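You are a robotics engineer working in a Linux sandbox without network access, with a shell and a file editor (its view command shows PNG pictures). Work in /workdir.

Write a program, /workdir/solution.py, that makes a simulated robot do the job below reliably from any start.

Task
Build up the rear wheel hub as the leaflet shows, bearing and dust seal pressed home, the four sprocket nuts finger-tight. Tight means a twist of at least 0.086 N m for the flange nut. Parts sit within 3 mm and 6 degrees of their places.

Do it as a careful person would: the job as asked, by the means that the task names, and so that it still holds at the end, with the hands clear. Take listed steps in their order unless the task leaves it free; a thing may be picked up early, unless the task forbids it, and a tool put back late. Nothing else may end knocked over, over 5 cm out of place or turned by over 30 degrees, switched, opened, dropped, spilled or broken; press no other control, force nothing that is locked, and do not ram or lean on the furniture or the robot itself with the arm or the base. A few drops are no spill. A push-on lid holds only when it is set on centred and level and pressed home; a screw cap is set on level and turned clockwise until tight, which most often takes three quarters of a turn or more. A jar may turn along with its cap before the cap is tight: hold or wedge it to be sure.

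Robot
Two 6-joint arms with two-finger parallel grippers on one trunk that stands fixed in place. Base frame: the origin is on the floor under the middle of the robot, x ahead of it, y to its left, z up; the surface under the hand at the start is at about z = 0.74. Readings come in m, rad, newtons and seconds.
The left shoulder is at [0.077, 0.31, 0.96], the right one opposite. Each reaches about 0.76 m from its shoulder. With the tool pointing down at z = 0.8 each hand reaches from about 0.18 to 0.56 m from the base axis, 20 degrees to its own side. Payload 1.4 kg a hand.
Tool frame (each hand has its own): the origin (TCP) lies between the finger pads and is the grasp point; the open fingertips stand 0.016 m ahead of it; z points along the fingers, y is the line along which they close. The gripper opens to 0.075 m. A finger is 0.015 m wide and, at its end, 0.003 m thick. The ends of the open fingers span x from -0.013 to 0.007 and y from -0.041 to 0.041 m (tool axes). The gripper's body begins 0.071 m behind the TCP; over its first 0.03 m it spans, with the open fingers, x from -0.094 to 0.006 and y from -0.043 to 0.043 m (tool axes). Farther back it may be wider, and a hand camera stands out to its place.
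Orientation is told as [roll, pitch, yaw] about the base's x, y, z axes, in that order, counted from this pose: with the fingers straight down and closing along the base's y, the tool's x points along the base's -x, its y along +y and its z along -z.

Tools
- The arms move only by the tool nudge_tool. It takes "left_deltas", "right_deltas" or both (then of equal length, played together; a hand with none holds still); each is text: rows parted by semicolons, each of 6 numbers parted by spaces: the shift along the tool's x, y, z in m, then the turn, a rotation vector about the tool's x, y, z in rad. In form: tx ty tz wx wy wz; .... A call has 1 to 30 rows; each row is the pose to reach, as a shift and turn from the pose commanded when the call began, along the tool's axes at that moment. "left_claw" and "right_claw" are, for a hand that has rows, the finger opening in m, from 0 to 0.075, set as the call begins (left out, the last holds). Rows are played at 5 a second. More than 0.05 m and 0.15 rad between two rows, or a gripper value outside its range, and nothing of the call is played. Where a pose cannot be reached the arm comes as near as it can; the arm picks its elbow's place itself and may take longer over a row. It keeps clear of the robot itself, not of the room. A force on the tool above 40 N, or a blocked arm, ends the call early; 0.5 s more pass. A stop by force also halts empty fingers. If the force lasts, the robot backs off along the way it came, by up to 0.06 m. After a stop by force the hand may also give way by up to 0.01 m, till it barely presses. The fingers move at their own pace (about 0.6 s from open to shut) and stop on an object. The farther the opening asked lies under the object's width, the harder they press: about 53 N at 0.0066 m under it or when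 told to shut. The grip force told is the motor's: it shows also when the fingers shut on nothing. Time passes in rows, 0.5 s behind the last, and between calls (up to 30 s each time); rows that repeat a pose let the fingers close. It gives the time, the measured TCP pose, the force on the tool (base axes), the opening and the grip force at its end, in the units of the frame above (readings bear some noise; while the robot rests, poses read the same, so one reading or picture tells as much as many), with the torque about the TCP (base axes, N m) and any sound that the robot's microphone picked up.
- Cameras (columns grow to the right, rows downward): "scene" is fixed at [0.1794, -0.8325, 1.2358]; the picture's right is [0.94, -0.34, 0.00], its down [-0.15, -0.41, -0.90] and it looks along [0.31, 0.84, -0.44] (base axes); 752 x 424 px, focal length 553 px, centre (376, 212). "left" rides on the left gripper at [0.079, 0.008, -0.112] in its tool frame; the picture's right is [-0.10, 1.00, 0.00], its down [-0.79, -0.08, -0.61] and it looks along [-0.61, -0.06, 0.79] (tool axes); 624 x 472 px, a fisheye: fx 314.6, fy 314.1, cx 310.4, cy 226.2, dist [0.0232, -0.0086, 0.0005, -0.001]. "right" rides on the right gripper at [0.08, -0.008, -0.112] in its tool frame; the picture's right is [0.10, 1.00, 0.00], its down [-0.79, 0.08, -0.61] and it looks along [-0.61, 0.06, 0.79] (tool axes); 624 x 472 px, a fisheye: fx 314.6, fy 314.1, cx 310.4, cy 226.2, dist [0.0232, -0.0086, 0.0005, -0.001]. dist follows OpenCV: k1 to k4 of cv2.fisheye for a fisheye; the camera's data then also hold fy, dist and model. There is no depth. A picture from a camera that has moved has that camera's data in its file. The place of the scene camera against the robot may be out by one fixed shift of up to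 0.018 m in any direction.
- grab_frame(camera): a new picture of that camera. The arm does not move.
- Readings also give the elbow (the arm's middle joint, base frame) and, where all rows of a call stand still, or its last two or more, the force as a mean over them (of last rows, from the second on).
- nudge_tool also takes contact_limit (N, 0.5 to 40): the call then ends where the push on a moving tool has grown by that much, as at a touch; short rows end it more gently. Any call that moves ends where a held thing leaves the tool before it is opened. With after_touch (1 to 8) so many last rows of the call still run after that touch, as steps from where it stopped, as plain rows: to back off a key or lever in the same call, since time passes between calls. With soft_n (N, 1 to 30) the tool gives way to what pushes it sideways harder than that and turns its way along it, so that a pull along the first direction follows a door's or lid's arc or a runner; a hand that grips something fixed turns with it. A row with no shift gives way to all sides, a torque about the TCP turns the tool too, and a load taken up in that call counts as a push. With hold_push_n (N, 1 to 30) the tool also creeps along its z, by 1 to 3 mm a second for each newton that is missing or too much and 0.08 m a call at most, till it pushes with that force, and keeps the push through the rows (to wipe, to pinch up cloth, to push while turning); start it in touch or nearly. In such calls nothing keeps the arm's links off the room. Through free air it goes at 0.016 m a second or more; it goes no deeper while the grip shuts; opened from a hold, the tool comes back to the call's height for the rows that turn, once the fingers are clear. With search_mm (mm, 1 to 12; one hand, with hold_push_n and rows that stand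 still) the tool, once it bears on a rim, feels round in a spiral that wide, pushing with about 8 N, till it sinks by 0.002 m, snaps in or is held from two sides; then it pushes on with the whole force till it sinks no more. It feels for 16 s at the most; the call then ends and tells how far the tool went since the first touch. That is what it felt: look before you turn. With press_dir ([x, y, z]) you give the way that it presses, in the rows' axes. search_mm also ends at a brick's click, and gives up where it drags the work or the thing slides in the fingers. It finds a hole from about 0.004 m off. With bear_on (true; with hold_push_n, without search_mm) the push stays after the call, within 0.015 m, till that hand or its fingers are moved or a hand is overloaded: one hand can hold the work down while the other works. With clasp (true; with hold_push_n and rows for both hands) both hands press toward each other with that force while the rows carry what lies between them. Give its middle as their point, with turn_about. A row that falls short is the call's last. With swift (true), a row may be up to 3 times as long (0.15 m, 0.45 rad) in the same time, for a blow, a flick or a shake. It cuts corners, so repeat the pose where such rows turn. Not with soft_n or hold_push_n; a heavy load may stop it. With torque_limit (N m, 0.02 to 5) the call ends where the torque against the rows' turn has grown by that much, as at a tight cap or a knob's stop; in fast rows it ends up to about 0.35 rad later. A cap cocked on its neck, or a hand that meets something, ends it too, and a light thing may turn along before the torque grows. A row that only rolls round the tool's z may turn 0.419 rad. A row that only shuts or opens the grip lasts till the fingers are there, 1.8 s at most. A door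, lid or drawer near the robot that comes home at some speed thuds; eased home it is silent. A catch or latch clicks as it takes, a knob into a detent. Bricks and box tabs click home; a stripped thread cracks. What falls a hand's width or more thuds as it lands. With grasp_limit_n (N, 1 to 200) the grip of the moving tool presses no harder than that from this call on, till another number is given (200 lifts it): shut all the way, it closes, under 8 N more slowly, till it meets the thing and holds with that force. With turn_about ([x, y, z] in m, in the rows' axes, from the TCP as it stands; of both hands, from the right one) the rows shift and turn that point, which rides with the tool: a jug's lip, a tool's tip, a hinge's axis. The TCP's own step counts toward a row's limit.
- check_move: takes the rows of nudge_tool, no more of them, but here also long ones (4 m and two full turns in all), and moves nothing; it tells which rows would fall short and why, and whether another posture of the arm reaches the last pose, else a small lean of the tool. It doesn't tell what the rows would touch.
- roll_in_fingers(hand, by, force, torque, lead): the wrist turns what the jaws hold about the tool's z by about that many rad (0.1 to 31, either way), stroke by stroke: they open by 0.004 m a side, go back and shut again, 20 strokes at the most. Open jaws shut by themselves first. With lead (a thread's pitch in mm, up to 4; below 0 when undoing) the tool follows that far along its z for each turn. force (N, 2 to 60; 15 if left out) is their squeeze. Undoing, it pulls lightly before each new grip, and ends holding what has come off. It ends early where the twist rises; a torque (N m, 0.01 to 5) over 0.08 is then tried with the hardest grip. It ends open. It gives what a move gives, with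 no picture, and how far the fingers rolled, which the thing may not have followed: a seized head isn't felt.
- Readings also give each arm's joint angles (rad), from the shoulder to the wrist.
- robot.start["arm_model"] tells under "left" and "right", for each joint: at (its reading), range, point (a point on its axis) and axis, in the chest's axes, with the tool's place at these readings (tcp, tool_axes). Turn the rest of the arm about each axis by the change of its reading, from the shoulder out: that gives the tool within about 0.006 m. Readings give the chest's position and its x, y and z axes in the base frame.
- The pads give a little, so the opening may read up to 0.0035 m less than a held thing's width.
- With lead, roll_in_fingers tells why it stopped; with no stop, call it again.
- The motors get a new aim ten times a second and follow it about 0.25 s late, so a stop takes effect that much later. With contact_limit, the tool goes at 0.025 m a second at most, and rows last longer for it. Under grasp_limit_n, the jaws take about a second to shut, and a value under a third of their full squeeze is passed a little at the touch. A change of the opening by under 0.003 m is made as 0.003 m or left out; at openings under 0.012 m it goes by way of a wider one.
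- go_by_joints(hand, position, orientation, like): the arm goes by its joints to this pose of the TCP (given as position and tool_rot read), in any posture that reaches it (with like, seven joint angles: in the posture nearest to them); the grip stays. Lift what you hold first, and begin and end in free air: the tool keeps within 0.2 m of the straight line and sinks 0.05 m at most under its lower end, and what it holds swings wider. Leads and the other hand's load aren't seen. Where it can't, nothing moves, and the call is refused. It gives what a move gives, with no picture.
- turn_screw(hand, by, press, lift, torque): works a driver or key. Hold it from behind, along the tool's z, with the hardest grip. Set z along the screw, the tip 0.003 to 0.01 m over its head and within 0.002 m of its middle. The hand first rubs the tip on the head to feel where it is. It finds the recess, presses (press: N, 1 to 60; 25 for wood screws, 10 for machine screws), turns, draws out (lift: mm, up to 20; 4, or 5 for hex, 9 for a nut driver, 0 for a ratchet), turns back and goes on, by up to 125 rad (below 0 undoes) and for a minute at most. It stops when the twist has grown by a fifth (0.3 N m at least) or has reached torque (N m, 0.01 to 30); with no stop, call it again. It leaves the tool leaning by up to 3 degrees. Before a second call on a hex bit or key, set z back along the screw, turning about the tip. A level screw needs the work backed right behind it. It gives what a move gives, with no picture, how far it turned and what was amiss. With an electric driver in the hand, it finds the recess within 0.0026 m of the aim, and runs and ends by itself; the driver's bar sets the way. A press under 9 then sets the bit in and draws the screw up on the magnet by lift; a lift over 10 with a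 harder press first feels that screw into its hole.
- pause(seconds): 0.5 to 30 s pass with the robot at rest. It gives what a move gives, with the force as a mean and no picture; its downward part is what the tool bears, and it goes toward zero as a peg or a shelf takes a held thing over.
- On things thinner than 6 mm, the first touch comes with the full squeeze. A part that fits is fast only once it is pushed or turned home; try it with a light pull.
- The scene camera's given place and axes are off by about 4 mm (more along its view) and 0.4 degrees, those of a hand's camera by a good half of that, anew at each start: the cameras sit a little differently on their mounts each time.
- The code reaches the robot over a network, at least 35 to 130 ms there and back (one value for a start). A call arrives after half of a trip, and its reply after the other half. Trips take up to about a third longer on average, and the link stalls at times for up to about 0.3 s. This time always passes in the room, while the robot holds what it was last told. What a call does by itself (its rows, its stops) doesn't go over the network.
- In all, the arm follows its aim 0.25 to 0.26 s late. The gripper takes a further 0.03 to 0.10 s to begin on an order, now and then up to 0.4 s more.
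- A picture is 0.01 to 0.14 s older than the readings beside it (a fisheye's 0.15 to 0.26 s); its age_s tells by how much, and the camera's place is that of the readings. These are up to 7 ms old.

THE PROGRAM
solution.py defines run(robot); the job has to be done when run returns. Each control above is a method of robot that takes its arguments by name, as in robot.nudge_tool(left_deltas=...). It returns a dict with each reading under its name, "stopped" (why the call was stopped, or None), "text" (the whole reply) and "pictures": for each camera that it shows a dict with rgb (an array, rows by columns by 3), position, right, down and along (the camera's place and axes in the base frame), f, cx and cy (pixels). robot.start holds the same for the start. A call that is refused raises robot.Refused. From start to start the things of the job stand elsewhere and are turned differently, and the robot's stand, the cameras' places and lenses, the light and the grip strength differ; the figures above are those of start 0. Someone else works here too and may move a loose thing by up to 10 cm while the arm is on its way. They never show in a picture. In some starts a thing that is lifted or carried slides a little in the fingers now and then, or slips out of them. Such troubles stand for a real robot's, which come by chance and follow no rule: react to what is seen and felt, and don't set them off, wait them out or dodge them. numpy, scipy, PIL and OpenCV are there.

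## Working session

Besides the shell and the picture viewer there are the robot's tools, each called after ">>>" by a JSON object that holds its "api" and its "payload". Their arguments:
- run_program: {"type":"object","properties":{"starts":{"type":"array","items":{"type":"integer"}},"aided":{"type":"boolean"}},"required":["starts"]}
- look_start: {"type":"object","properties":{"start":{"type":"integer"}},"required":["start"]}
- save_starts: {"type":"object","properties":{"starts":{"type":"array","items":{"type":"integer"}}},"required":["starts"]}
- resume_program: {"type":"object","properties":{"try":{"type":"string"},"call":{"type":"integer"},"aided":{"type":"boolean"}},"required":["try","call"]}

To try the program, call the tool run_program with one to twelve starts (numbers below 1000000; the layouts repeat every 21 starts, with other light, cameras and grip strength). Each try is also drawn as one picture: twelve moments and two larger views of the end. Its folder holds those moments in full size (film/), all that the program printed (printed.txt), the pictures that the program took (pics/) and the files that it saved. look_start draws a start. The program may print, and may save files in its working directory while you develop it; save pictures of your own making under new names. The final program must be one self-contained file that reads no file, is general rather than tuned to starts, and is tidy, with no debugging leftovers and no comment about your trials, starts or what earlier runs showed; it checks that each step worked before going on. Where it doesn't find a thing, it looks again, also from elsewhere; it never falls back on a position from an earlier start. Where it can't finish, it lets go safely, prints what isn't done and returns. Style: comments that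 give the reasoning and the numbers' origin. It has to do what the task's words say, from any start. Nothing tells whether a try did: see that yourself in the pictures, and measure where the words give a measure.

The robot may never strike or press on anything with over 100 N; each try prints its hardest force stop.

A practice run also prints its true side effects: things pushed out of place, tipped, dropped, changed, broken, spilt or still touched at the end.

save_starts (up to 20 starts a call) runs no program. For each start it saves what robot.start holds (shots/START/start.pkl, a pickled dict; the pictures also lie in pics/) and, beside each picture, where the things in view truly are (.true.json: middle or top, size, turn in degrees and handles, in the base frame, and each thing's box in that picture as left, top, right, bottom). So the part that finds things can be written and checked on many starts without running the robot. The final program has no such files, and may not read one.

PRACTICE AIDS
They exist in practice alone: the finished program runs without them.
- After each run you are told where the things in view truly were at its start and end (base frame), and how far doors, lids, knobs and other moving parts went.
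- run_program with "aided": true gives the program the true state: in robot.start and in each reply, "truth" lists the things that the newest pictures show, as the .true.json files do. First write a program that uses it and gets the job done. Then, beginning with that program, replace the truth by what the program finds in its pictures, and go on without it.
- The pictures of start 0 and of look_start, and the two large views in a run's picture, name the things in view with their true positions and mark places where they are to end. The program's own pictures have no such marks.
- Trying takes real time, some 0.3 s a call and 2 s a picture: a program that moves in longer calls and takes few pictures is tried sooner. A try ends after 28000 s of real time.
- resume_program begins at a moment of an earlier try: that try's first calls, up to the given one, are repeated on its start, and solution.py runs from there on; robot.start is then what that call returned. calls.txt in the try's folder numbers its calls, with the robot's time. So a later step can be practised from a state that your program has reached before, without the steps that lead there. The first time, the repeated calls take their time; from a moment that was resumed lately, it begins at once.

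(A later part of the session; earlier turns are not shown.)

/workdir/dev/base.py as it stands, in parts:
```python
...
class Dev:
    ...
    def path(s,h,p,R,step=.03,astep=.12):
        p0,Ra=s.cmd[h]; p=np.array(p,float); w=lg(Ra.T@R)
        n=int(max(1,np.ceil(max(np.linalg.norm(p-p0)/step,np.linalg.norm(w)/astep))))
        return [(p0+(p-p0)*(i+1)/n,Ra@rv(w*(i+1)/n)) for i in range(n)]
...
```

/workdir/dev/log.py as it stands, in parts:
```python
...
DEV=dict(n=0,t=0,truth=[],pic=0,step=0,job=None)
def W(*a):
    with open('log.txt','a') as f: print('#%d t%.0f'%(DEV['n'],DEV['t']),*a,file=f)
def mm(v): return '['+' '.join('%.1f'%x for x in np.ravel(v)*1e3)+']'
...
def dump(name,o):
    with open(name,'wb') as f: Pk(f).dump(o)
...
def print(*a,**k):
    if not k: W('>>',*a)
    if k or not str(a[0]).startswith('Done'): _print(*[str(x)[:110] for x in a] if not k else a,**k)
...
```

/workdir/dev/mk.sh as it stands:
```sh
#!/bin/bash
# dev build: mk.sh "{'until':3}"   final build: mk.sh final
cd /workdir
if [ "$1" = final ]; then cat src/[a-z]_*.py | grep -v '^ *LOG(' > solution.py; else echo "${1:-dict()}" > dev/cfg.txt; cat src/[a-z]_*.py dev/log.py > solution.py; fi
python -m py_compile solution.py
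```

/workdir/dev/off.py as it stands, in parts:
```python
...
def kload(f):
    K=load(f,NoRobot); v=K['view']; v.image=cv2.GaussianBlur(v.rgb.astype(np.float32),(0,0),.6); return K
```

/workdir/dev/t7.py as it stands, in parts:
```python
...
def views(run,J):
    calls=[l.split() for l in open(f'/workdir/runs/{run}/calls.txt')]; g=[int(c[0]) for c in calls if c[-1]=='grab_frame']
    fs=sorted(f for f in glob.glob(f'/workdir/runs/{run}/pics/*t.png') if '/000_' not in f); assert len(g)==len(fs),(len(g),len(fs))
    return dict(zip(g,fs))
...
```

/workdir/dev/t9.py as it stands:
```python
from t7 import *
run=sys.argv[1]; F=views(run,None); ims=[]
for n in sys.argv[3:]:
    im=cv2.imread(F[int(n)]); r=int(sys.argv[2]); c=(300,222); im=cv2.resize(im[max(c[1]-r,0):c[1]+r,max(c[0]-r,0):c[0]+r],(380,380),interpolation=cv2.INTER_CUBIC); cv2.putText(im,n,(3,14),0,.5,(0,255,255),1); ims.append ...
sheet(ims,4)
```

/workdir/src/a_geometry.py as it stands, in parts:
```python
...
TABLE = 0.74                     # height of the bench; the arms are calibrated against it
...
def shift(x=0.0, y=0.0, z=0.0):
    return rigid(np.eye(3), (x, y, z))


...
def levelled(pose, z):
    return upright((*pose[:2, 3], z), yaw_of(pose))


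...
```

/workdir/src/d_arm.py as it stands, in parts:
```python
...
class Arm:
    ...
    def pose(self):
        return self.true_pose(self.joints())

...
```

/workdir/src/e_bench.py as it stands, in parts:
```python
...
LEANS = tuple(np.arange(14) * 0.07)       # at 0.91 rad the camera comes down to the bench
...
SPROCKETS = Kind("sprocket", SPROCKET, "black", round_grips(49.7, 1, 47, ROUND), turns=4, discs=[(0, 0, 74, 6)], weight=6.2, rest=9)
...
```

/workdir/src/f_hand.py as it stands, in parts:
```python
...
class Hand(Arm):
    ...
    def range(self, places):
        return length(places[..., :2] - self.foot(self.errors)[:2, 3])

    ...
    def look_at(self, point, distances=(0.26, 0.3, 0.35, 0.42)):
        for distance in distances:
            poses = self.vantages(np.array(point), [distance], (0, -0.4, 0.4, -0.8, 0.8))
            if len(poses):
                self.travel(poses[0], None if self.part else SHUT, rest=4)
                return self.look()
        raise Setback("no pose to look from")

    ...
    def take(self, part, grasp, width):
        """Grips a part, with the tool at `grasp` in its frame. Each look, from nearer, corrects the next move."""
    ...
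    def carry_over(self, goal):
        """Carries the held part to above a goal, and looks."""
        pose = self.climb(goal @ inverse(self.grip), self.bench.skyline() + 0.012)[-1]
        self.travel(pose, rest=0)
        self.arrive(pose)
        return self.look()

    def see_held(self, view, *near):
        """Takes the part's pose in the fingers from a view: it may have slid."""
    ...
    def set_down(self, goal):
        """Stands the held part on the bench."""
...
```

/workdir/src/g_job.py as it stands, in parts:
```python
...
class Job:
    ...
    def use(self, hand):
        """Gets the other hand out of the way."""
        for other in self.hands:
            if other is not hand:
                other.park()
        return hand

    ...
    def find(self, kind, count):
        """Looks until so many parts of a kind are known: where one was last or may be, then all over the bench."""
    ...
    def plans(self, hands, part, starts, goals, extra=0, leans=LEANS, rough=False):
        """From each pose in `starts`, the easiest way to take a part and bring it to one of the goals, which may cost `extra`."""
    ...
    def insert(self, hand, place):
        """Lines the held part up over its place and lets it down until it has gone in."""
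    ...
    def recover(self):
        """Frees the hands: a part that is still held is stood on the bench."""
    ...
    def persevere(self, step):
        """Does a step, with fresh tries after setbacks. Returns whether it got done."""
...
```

View /workdir/v/m.png

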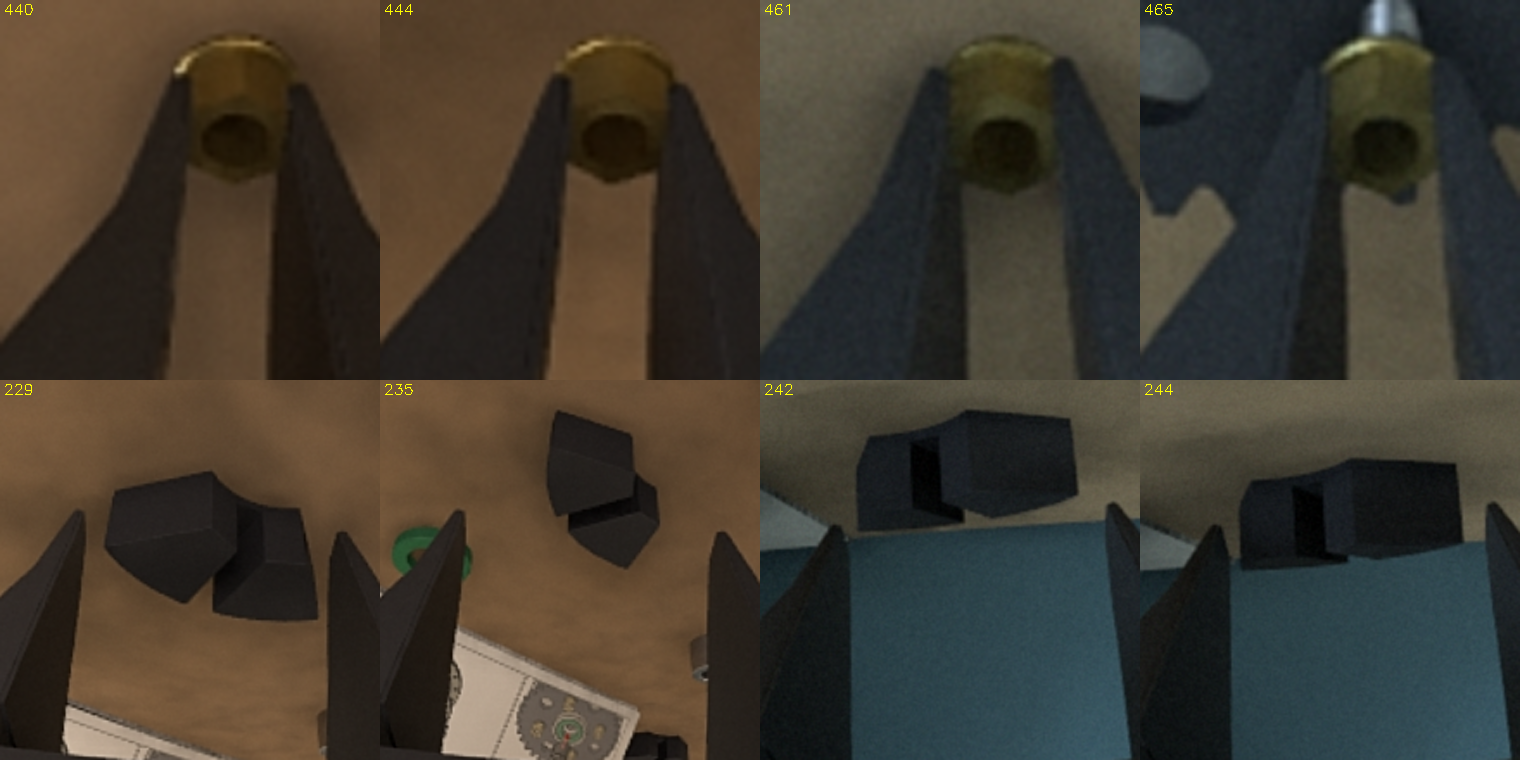

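```bash
cd /workdir/dev; tail -n +350 ../runs/033_start0/calls.txt | head -8; python t9.py 033_start0 200 354 374 379 385 391 393 400 430
```

```text
350 513.0 s nudge_tool
351 514.2 s nudge_tool
352 515.4 s nudge_tool
353 516.5 s nudge_tool
354 516.5 s grab_frame
355 517.8 s nudge_tool
356 518.8 s nudge_tool
357 519.6 s nudge_tool
```

View /workdir/v/m.png

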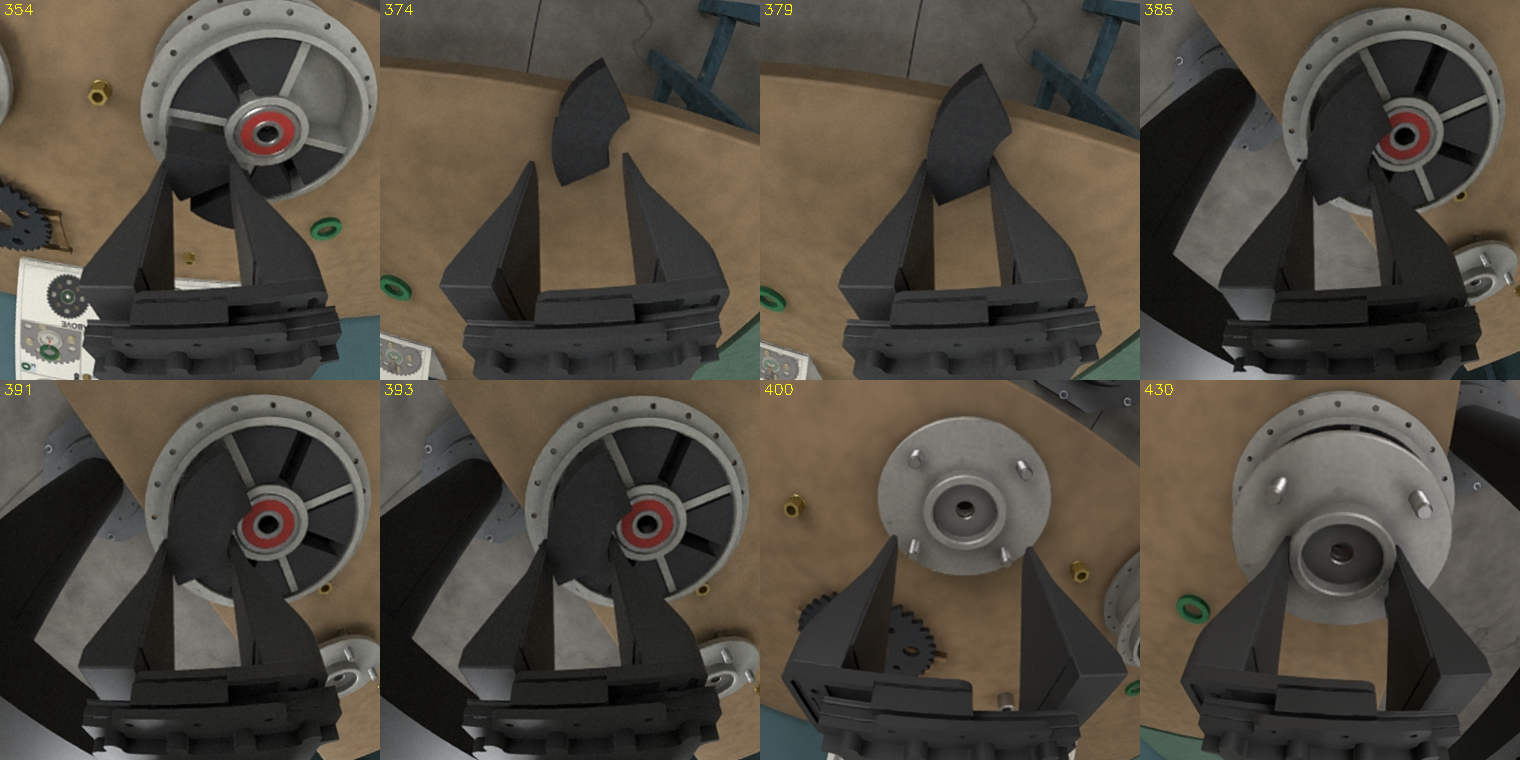

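```bash
cd /workdir; sed -i "s#fs=sorted(f for f in glob.glob(f'/workdir/runs/{run}/pics/\*t.png') if '/000_' not in f)#fs=sorted((f for f in glob.glob(f'/workdir/runs/{run}/pics/*t.png') if '/000_' not in f),key=lambda f:int(f.split('/')[-1].split('_')[0]))#" dev/t7.py; for s in 1 4; do for k in runs/033_start$s/ck*.pkl; do echo -n "$(stat -c %y $k | cut -c12-19) "; done; echo; grep CHECKP runs/033_start$s/log.txt | awk '{printf "%s ",$2}'; echo; done; cd dev; python t9.py 033_start0 200 185 190 ; ls ../runs/033_start0/pics | head -5; sed -n 183,189p ../runs/033_start0/calls.txt; grep -n "" ../runs/033_start0/log.txt | sed -n '/CHECKPOINT 7/,/CHECKPOINT 8/p' | cut -c1-150; ls ../runs/033_start0
```

```text
02:00:20 02:01:03 02:02:14 02:03:50 02:05:03 02:06:23 02:07:49 02:09:49 02:10:54 02:11:42 02:26:25 02:34:48 
t105 t152 t191 t244 t294 t342 t403 t482 t532 t563 t850 t1069 
02:00:38 02:01:33 02:03:11 02:05:13 02:07:00 02:09:17 02:10:53 02:12:53 02:13:30 02:17:06 02:27:25 02:36:21 
t110 t163 t221 t307 t384 t480 t562 t659 t686 t780 t1013 t1250 
000_left.json
000_left.png
000_right.json
000_right.png
000_scene.json
183 296.4 s grab_frame
184 299.4 s nudge_tool
185 299.5 s grab_frame
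186 302.9 s nudge_tool
187 304.5 s nudge_tool
188 305.2 s go_by_joints
189 307.2 s nudge_tool
134:#314 t464 CHECKPOINT 7
135:#318 t469 find damper [0.359 0.2  ] []
136:#318 t469 fetch damper left lean 0.00 cost 0.08 [313.0 281.8] -> [353.7 2.2]
137:#325 t478 miss [0.4 -0.8 0.6 0.1 -0.3 -0.0]
138:#327 t481 grip w30.1 m 0.66 off [0.4 1.1 1.2 1.6 -0.5 0.3]
139:#331 t489   held m 0.46 slid [-0.0 0.5 -0.2 -0.1 0.4 0.7]
140:#331 t489 gauge [1.8 0.8 70.5 0.3 0.0 0.6] m 0.46 0.78 w30.1 TRUE-est [0.2 -0.2 -0.6] h26
141:#333 t491   held m 0.46 slid [0.3 -0.6 0.2 -2.2 -0.1 -1.5]
142:#333 t491 gauge [-2.1 2.6 70.0 1.6 2.2 -1.2] m 0.46 0.79 w30.1 TRUE-est [-0.2 0.8 -1.1] h27
143:#335 t493   held m 0.54 slid [0.1 -0.1 0.0 -0.5 0.1 0.1]
144:#335 t493 gauge [-2.6 2.1 67.5 0.7 0.8 0.0] m 0.54 0.78 w30.1 TRUE-est [0.2 0.8 0.5] h24
145:#337 t495   held m 0.54 slid [-0.4 -0.1 -0.0 -0.1 0.0 0.3]
146:#337 t495 gauge [-2.1 1.2 70.4 0.0 0.6 0.3] m 0.54 0.78 w30.1 TRUE-est [0.9 1.0 0.5] h23
147:#339 t497   held m 0.54 slid [0.7 0.1 -0.1 -0.2 0.2 -0.6]
148:#339 t497 gauge [-0.5 0.7 66.4 0.4 0.1 -0.8] m 0.54 0.78 w30.1 TRUE-est [-0.4 0.4 0.6] h23
149:#341 t500   held m 0.53 slid [0.1 -0.1 0.0 -0.1 -0.3 0.3]
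150:#341 t500 gauge [-0.8 0.5 68.1 -0.3 0.2 0.3] m 0.53 0.77 w30.1 TRUE-est [-0.7 0.5 0.8] h23
151:#344 t503 gauge [-0.2 -0.2 50.7 -0.0 0.9 -0.3] m 0.58 0.79 w30.1 TRUE-est [-1.0 0.3 0.3] h23
152:#351 t514 press 3 False [1.0 0.5 0.4 0.1 0.0 -0.0]
153:#352 t515 press 6 False [1.6 0.6 -0.2 -0.0 -0.0 -0.0]
154:#354 t516 tips 60.56
155:#356 t519 >> Done: damper 4
156:#356 t519 CHECKPOINT 8
arrive.txt
calls.txt
ck01.pkl
ck02.pkl
ck03.pkl
ck04.pkl
ck05.pkl
ck06.pkl
ck07.pkl
ck08.pkl
d
film
film.png
k
log.txt
pics
printed.txt
solution.pyTraceback (most recent call last):
  File "/workdir/dev/t9.py", line 4, in <module>
    im=cv2.imread(F[int(n)]); r=int(sys.argv[2]); c=(300,222); im=cv2.resize(im[max(c[1]-r,0):c[1]+r,max(c[0]-r,0):c[0]+r],(380,380),interpolation=cv2.INTER_CUBIC); cv2.putText(im,n,(3,14),0,.5,(0,255,255),1); ims.append(im)
                  ~^^^^^^^^
KeyError: 190
```

```bash
cd /workdir
python - <<'E'
import sys; sys.path.insert(0,'/workdir/dev')
from off import *
K=kload('/workdir/runs/033_start0/k/0331_gauge.pkl')
for t in K['truth'][:6]: print(t)
E
grep -h "left the tool" runs/0*/log.txt runs/0*/printed.txt | sort | uniq -c | head; for r in 029 030 033; do grep -c "grip w" runs/${r}_start*/log.txt; done; grep -n "grip w\|fetch\|ferry\|drag" runs/033_start0/log.txt | head -12 | cut -c1-100; echo; grep -n "grip w\|fetch\|ferry\|drag" runs/030_start0/log.txt | head -22 | cut -c1-100; grep -h "held m" runs/033_start*/log.txt | awk '{gsub(/[][]/,""); d=sqrt($7^2+$8^2+$9^2); if (d>1.8) print}' | head -30
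```

```text
{'name': 'rear wheel hub', 'centre': [0.378, -0.026, 0.771], 'size': [0.144, 0.144, 0.062], 'yaw': -93.0, 'tilt': 0, 'foot_top_z': [0.74, 0.802]}
{'name': 'black distance tube', 'centre': [0.377, -0.026, 0.772], 'size': [0.019, 0.018, 0.034], 'yaw': 63.0, 'tilt': 0, 'foot_top_z': [0.755, 0.789]}
{'name': 'rubber damper', 'centre': [0.351, 0.002, 0.823], 'size': [0.035, 0.074, 0.022], 'yaw': 132.0, 'tilt': 176, 'foot_top_z': [0.81, 0.836]}
{'name': 'rubber damper', 'centre': [0.35, -0.051, 0.789], 'size': [0.035, 0.074, 0.022], 'yaw': -138.0, 'tilt': 0, 'foot_top_z': [0.778, 0.8]}
{'name': 'rubber damper', 'centre': [0.403, -0.054, 0.789], 'size': [0.035, 0.074, 0.022], 'yaw': -48.0, 'tilt': 0, 'foot_top_z': [0.778, 0.8]}
{'name': 'rubber damper', 'centre': [0.405, 0.0, 0.789], 'size': [0.035, 0.074, 0.022], 'yaw': 42.0, 'tilt': 0, 'foot_top_z': [0.778, 0.8]}
      1 #186 t303   said: stopped in row 5 (left hand): the held thing left the tool; the commanded pose is now the measured one
runs/029_start1/log.txt:0
runs/029_start19/log.txt:3
runs/030_start0/log.txt:9
runs/030_start1/log.txt:30
runs/030_start19/log.txt:16
runs/033_start0/log.txt:16
runs/033_start1/log.txt:19
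runs/033_start19/log.txt:23
runs/033_start2/log.txt:40
runs/033_start4/log.txt:25
runs/033_start5/log.txt:14
22:#57 t108 ferry damper left lean 0.00 cost 0.24 [362.7 -21.5] -> [360.0 200.0]
26:#70 t149 grip w30.1 m 0.86 off [1.7 -2.3 2.7 -0.8 -0.8 1.9]
27:#79 t163 drag hub right lean 0.00 cost 0.09 [510.0 -75.6] -> [375.0 -25.0]
30:#92 t181 grip w4.2 m 0.69 off [-1.0 -0.8 -0.6 -0.1 0.0 -1.1]
33:#99 t194 fetch tube left lean 0.35 cost 0.36 [600.3 180.6] -> [377.3 -26.6]
41:#114 t215 grip w17.6 m 0.58 off [-1.6 0.2 -0.6 0.1 -0.3 1.5]
60:#137 t242 fetch bearing left lean 0.00 cost 0.17 [408.1 89.9] -> [379.9 -26.2]
63:#147 t254 grip w35.2 m 0.75 off [-0.5 -0.3 0.4 0.4 -0.5 2.6]
78:#175 t287 fetch damper left lean 0.00 cost 0.04 [358.7 201.7] -> [406.1 0.3]
81:#185 t299 grip w29.9 m 0.80 off [1.0 -1.3 -0.1 -0.9 -0.6 0.4]
84:#188 t305 fetch damper left lean 0.00 cost 0.05 [496.6 194.3] -> [406.1 0.3]
87:#197 t317 grip w30.1 m 0.86 off [1.2 -1.2 1.0 -1.2 -0.9 1.9]

22:#57 t104 ferry damper left lean 0.00 cost 0.23 [361.8 -23.8] -> [360.0 200.0]
25:#68 t139 grip w28.5 m 0.50 off [1.3 1.1 -2.0 -0.2 -0.0 -1.8]
26:#77 t154 drag hub right lean 0.00 cost 0.03 [509.5 -75.5] -> [365.0 -20.0]
29:#90 t173 grip w5.0 m 0.39 off [0.6 3.1 0.5 1.4 -0.3 1.8]
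33:#97 t184 fetch tube left lean 0.35 cost 0.36 [600.5 180.5] -> [370.1 -21.6]
40:#110 t203 grip w17.9 m 0.52 off [-1.2 0.1 0.8 -0.1 -0.3 -3.8]
48:#123 t220 fetch bearing left lean 0.00 cost 0.19 [408.5 87.5] -> [372.8 -20.5]
52:#135 t234 grip w35.0 m 0.75 off [-0.2 -0.2 1.7 1.0 -1.1 0.9]
67:#164 t270 fetch damper left lean 0.00 cost 0.04 [357.6 203.6] -> [397.3 5.4]
70:#174 t282 grip w28.5 m 0.56 off [0.3 0.6 -1.4 -0.5 0.3 -0.9]
86:#217 t338 fetch damper left lean 0.00 cost 0.05 [496.0 194.5] -> [397.9 7.3]
89:#229 t352 grip w28.6 m 0.79 off [0.2 -1.3 -0.2 -3.2 0.2 0.1]
169:#339 t492 fetch damper left lean 0.00 cost 0.04 [448.5 179.5] -> [398.1 5.9]
180:#351 t505 grip w28.8 m 0.77 off [0.3 -0.9 1.0 -2.6 0.8 0.6]
293:#442 t617 fetch damper left lean 0.00 cost 0.04 [419.5 159.8] -> [398.8 7.0]
301:#452 t628 grip w28.5 m 0.77 off [-0.9 -0.3 -1.1 -1.8 0.8 -1.6]
396:#533 t729 fetch damper left lean 0.00 cost 0.04 [380.9 158.8] -> [399.1 7.2]
404:#543 t740 grip w29.1 m 0.76 off [1.1 -1.4 1.4 -3.2 1.3 3.5]
#464 t664   held m 0.61 slid -0.1 2.0 0.8 4.4 0.2 -0.0
#470 t673   held m 0.48 slid 0.0 1.9 0.7 3.9 0.1 -0.1
#371 t553   held m 0.84 slid -1.1 -1.0 -1.1 -2.7 1.5 0.9
#326 t507   held m 0.61 slid 1.0 -0.8 1.7 -3.4 -3.7 -0.3
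#530 t805   held m 0.84 slid 1.1 2.2 1.4 1.1 -0.5 -9.5
#230 t385   held m 0.75 slid -0.1 -0.8 2.9 1.0 0.4 0.0
```

```bash
cd /workdir; python - <<'E'
import json,glob
fs=sorted(glob.glob('/workdir/runs/033_start0/film/*')); print(fs)
E
cat dev/dry.py; cat dev/ed.py
```

```text
['/workdir/runs/033_start0/film/00_0s.png', '/workdir/runs/033_start0/film/01_35s.png', '/workdir/runs/033_start0/film/02_82s.png', '/workdir/runs/033_start0/film/03_171s.png', '/workdir/runs/033_start0/film/04_240s.png', '/workdir/runs/033_start0/film/05_334s.png', '/workdir/runs/033_start0/film/06_462s.png', '/workdir/runs/033_start0/film/07_637s.png', '/workdir/runs/033_start0/film/08_829s.png', '/workdir/runs/033_start0/film/09_1023s.png', '/workdir/runs/033_start0/film/10_1196s.png', '/workdir/runs/033_start0/film/11_1369s.png']
# offline dry run of the planner on the true layouts
from off import *
import off
R=pickle.load(open('/workdir/dev/benches.pkl','rb')); KN={k.name:k for k in KINDS}
start=pickle.load(open('/workdir/shots/0/start.pkl','rb'))
class FR:
    class Refused(Exception): pass
FR.start=start
log=[]
def LOG(tag,*a):
    if tag in('ferry','drag','fetch'):
        p=a[0]; lean=np.arccos(min(1,-p.grasp[2,2])); log.append('%s%s.%s(%.1f,%.1f)'%({'ferry':'>>','drag':'==','fetch':''}[tag],p.part.kind.name[:3],p.hand.side[0],lean,p.cost))
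    if tag=='site': log.append('site%s c%.1f from%s'%(a[0].round(2),a[1],a[2].round(2)))
off.LOG=LOG
def put(self,path,claw=None,**o):
    self.aim=path[-1]; P=shift(*SHOULDERS[self.side])@forward(self.aim)
    self.readings[self.side+'_position']=P[:3,3]; self.readings[self.side+'_tool_rot']=Rotation.from_matrix(P[:3,:3]@DOWNWARD).as_euler('xyz')
    if claw is not None and not self.part: self.readings[self.side+'_grip_width']=max(claw,0)
    self.rows=getattr(self,'rows',0)+len(path)+3
    c=self.clearance(self.true_pose(np.array(path)),self.opening(),*[p for p in self.bench.parts if p.fitted or p is getattr(self,'tgt',None)]).min()
    if c<0: log.append('HIT%.0f'%(c*1e3))
Arm.play=put; Arm.anchor=lambda s:setattr(s,'adrift',False); Hand.give=lambda s,j,f,point=0:np.zeros(6)
def take(self,part,grasp,width):
    self.tgt=part; depth=part.shape.height-apply(grasp,(0,0,TIPS))[2]
    hover=self.within_reach(shift(z=max(depth+.03,.05))@part.pose@grasp); self.travel(hover,min(width+GAP,.075),rest=0); self.arrive(hover); self.arrive(part.pose@grasp)
    self.readings[self.side+'_grip_width']=width; self.bench.parts.remove(part); self.part,self.grip,self.width=part,inverse(grasp),width
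Hand.take=take; Hand.look=lambda s:None; Hand.see_held=lambda s,*a:None; Hand.sight=lambda s,*a:None
def seat(self,kind,places):
    hand,place=self.fetch(kind,places,self.hands if kind is not NUTS else [self.nearest_hand(self.site)],LEANS[:{SPROCKETS: 10, SEALS: 4,NUTS:1}.get(kind, 6)]); S=SEATS[kind]; g=self.base.pose@place@shift(z=S.hover*MM); hand.carry_over(g); hand.arrive(g@inverse(hand.grip)); hand.arrive(shift(z=(S.low-S.hover)*MM)@g@inverse(hand.grip))
    part=hand.let_go(self.base.pose@place@shift(z=S.home*MM)); part.fitted=True; hand.rise(); return part
Job.seat=seat
Job.fit_nut=lambda s:s.seat(NUTS,[CROSSWISE[sum(p.fitted for p in s.bench.all(NUTS))]])
def find(s,kind,n):
    if len(s.bench.all(kind))<n: raise KeyError(kind.name)
Job.find=find
ims=[]
for i in (list(map(int,sys.argv[1:])) or range(20)):
    r=R[i]; J=Job(FR); B=J.bench; log.clear(); t0=time.time()
    B.parts=[Part(KN[n],P) for n,P in r['parts']]; J.base=B.all(HUBS)[0]; J.rack=B.all(SPROCKETS)[0].pose[:2,3].copy() if B.all(SPROCKETS) else None
    if r['margin'] is not None: B.margin,B.leaflet=r['margin'],r['leaflet']
    else:
        c=r['lf'][0]['centre'] if r['lf'] else (.8,0); B.leaflet=c[1]-.21,c[1]+.21,[0,c[0]-.098]; edge=min(.33,min(p.pose[0,3]-p.kind.radius*.5 for p in B.parts))
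        B.margin=np.minimum(np.minimum(GRID[...,0]-edge,.55-abs(GRID[...,1])),B.off_leaflet(np.dstack([GRID,np.full(GRID.shape[:2],TABLE)])))
    for name,step in J.steps()[1:]:
        try: step()
        except Setback as e: log.append('!!%s: %s'%(name,e)); break
        except KeyError as e: log.append('(no %s)'%e)
    print(i,'%.0fs'%(time.time()-t0),'rows',sum(getattr(h,'rows',0) for h in J.hands),' '.join(log).replace('0.','.'),flush=True)
def sub(f,a,b):
    import glob
    f=glob.glob('/workdir/src/'+f+'_*.py')[0] if len(f)==1 else f
    s=open(f).read(); assert s.count(a)==1,(f,a[:70],s.count(a)); open(f,'w').write(s.replace(a,b))
def between(f,a,b,new):
    import glob
    f=glob.glob('/workdir/src/'+f+'_*.py')[0] if len(f)==1 else f
    s=open(f).read(); assert s.count(a)==1,(f,a[:70],s.count(a)); i=s.index(a); j=s.index(b,i+1) if b else len(s); open(f,'w').write(s[:i]+new+s[j:])
```

```bash
cd /workdir; cat > dev/y2.py <<'E'
job.persevere(job.get_bearings); B=job.bench
job.site=job.base.pose[:2,3].copy(); job.base.fitted=True
def ck(tag):
    job.hands[0].readings.pop('pictures',None); dump('ck%s.pkl'%tag,dict(job=job,n=DEV['n'],step=DEV['step'])); W('CHECKPOINT',tag)
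DEV['step']=1; ck('01')
def tilts(): return [(t['name'][-8:],t['centre'],t['tilt']) for t in DEV['truth'] if t['tilt']>8]
lifts=0; slips=0; skip=[]
for rnd in range(3):
  for part in sorted([p for p in B.parts if p is not job.base],key=lambda p:min(h.range(p.pose[:2,3]) for h in job.hands)):
    if lifts>=18 or part not in B.parts or part in skip or part.kind is SPROCKETS: continue
    plan,=job.plans(job.hands,part,part.pose[None],part.pose[None],leans=LEANS[:7])
    if not plan.hand: continue
    h=plan.hand; home=levelled(part.pose,TABLE); t0=None
    try:
        job.use(h).take(part,plan.grasp,plan.width); lifts+=1; t0=DEV['t']; W('LIFT',lifts,part.kind.name)
        mid=shift(*(np.r_[job.site,0]-home[:3,3]*[1,1,0])*.4)@home
        h.see_held(h.carry_over(mid)); W('  truth held',[(t['centre'],t['tilt']) for t in DEV['truth'] if t['foot_top_z'][0]>.77 and t['foot_top_z'][0]<.9],mm((h.pose()@h.grip)[:3,3]))
        h.set_down(home)
    except (Setback,R.Refused) as e:
        print('Setback',lifts,str(e)[:50],'dt %.1f'%(DEV['t']-(t0 or DEV['t'])),'rise %.0f'%(1e3*((h.pose()@h.grip)[2,3]-TABLE)) if h.part else '')
        slipped=h.part is not None and 'slipped' in str(e)
        if slipped: ck('s%d'%slips); slips+=1
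        try:
            job.recover()
            if slipped:
                h.look_at((*h.pose()[:2,3],TABLE)); print('  tilted',tilts()); job.find(part.kind,part.kind.count) if 0 else None
        except (Setback,R.Refused) as e: print('again',e); break
        skip.append(part)
print('lifts',lifts,'slips',slips)
job.persevere(job.withdraw)
E
dev/mk.sh "dict(exp='y2.py')"
```

```text
(no output)
```

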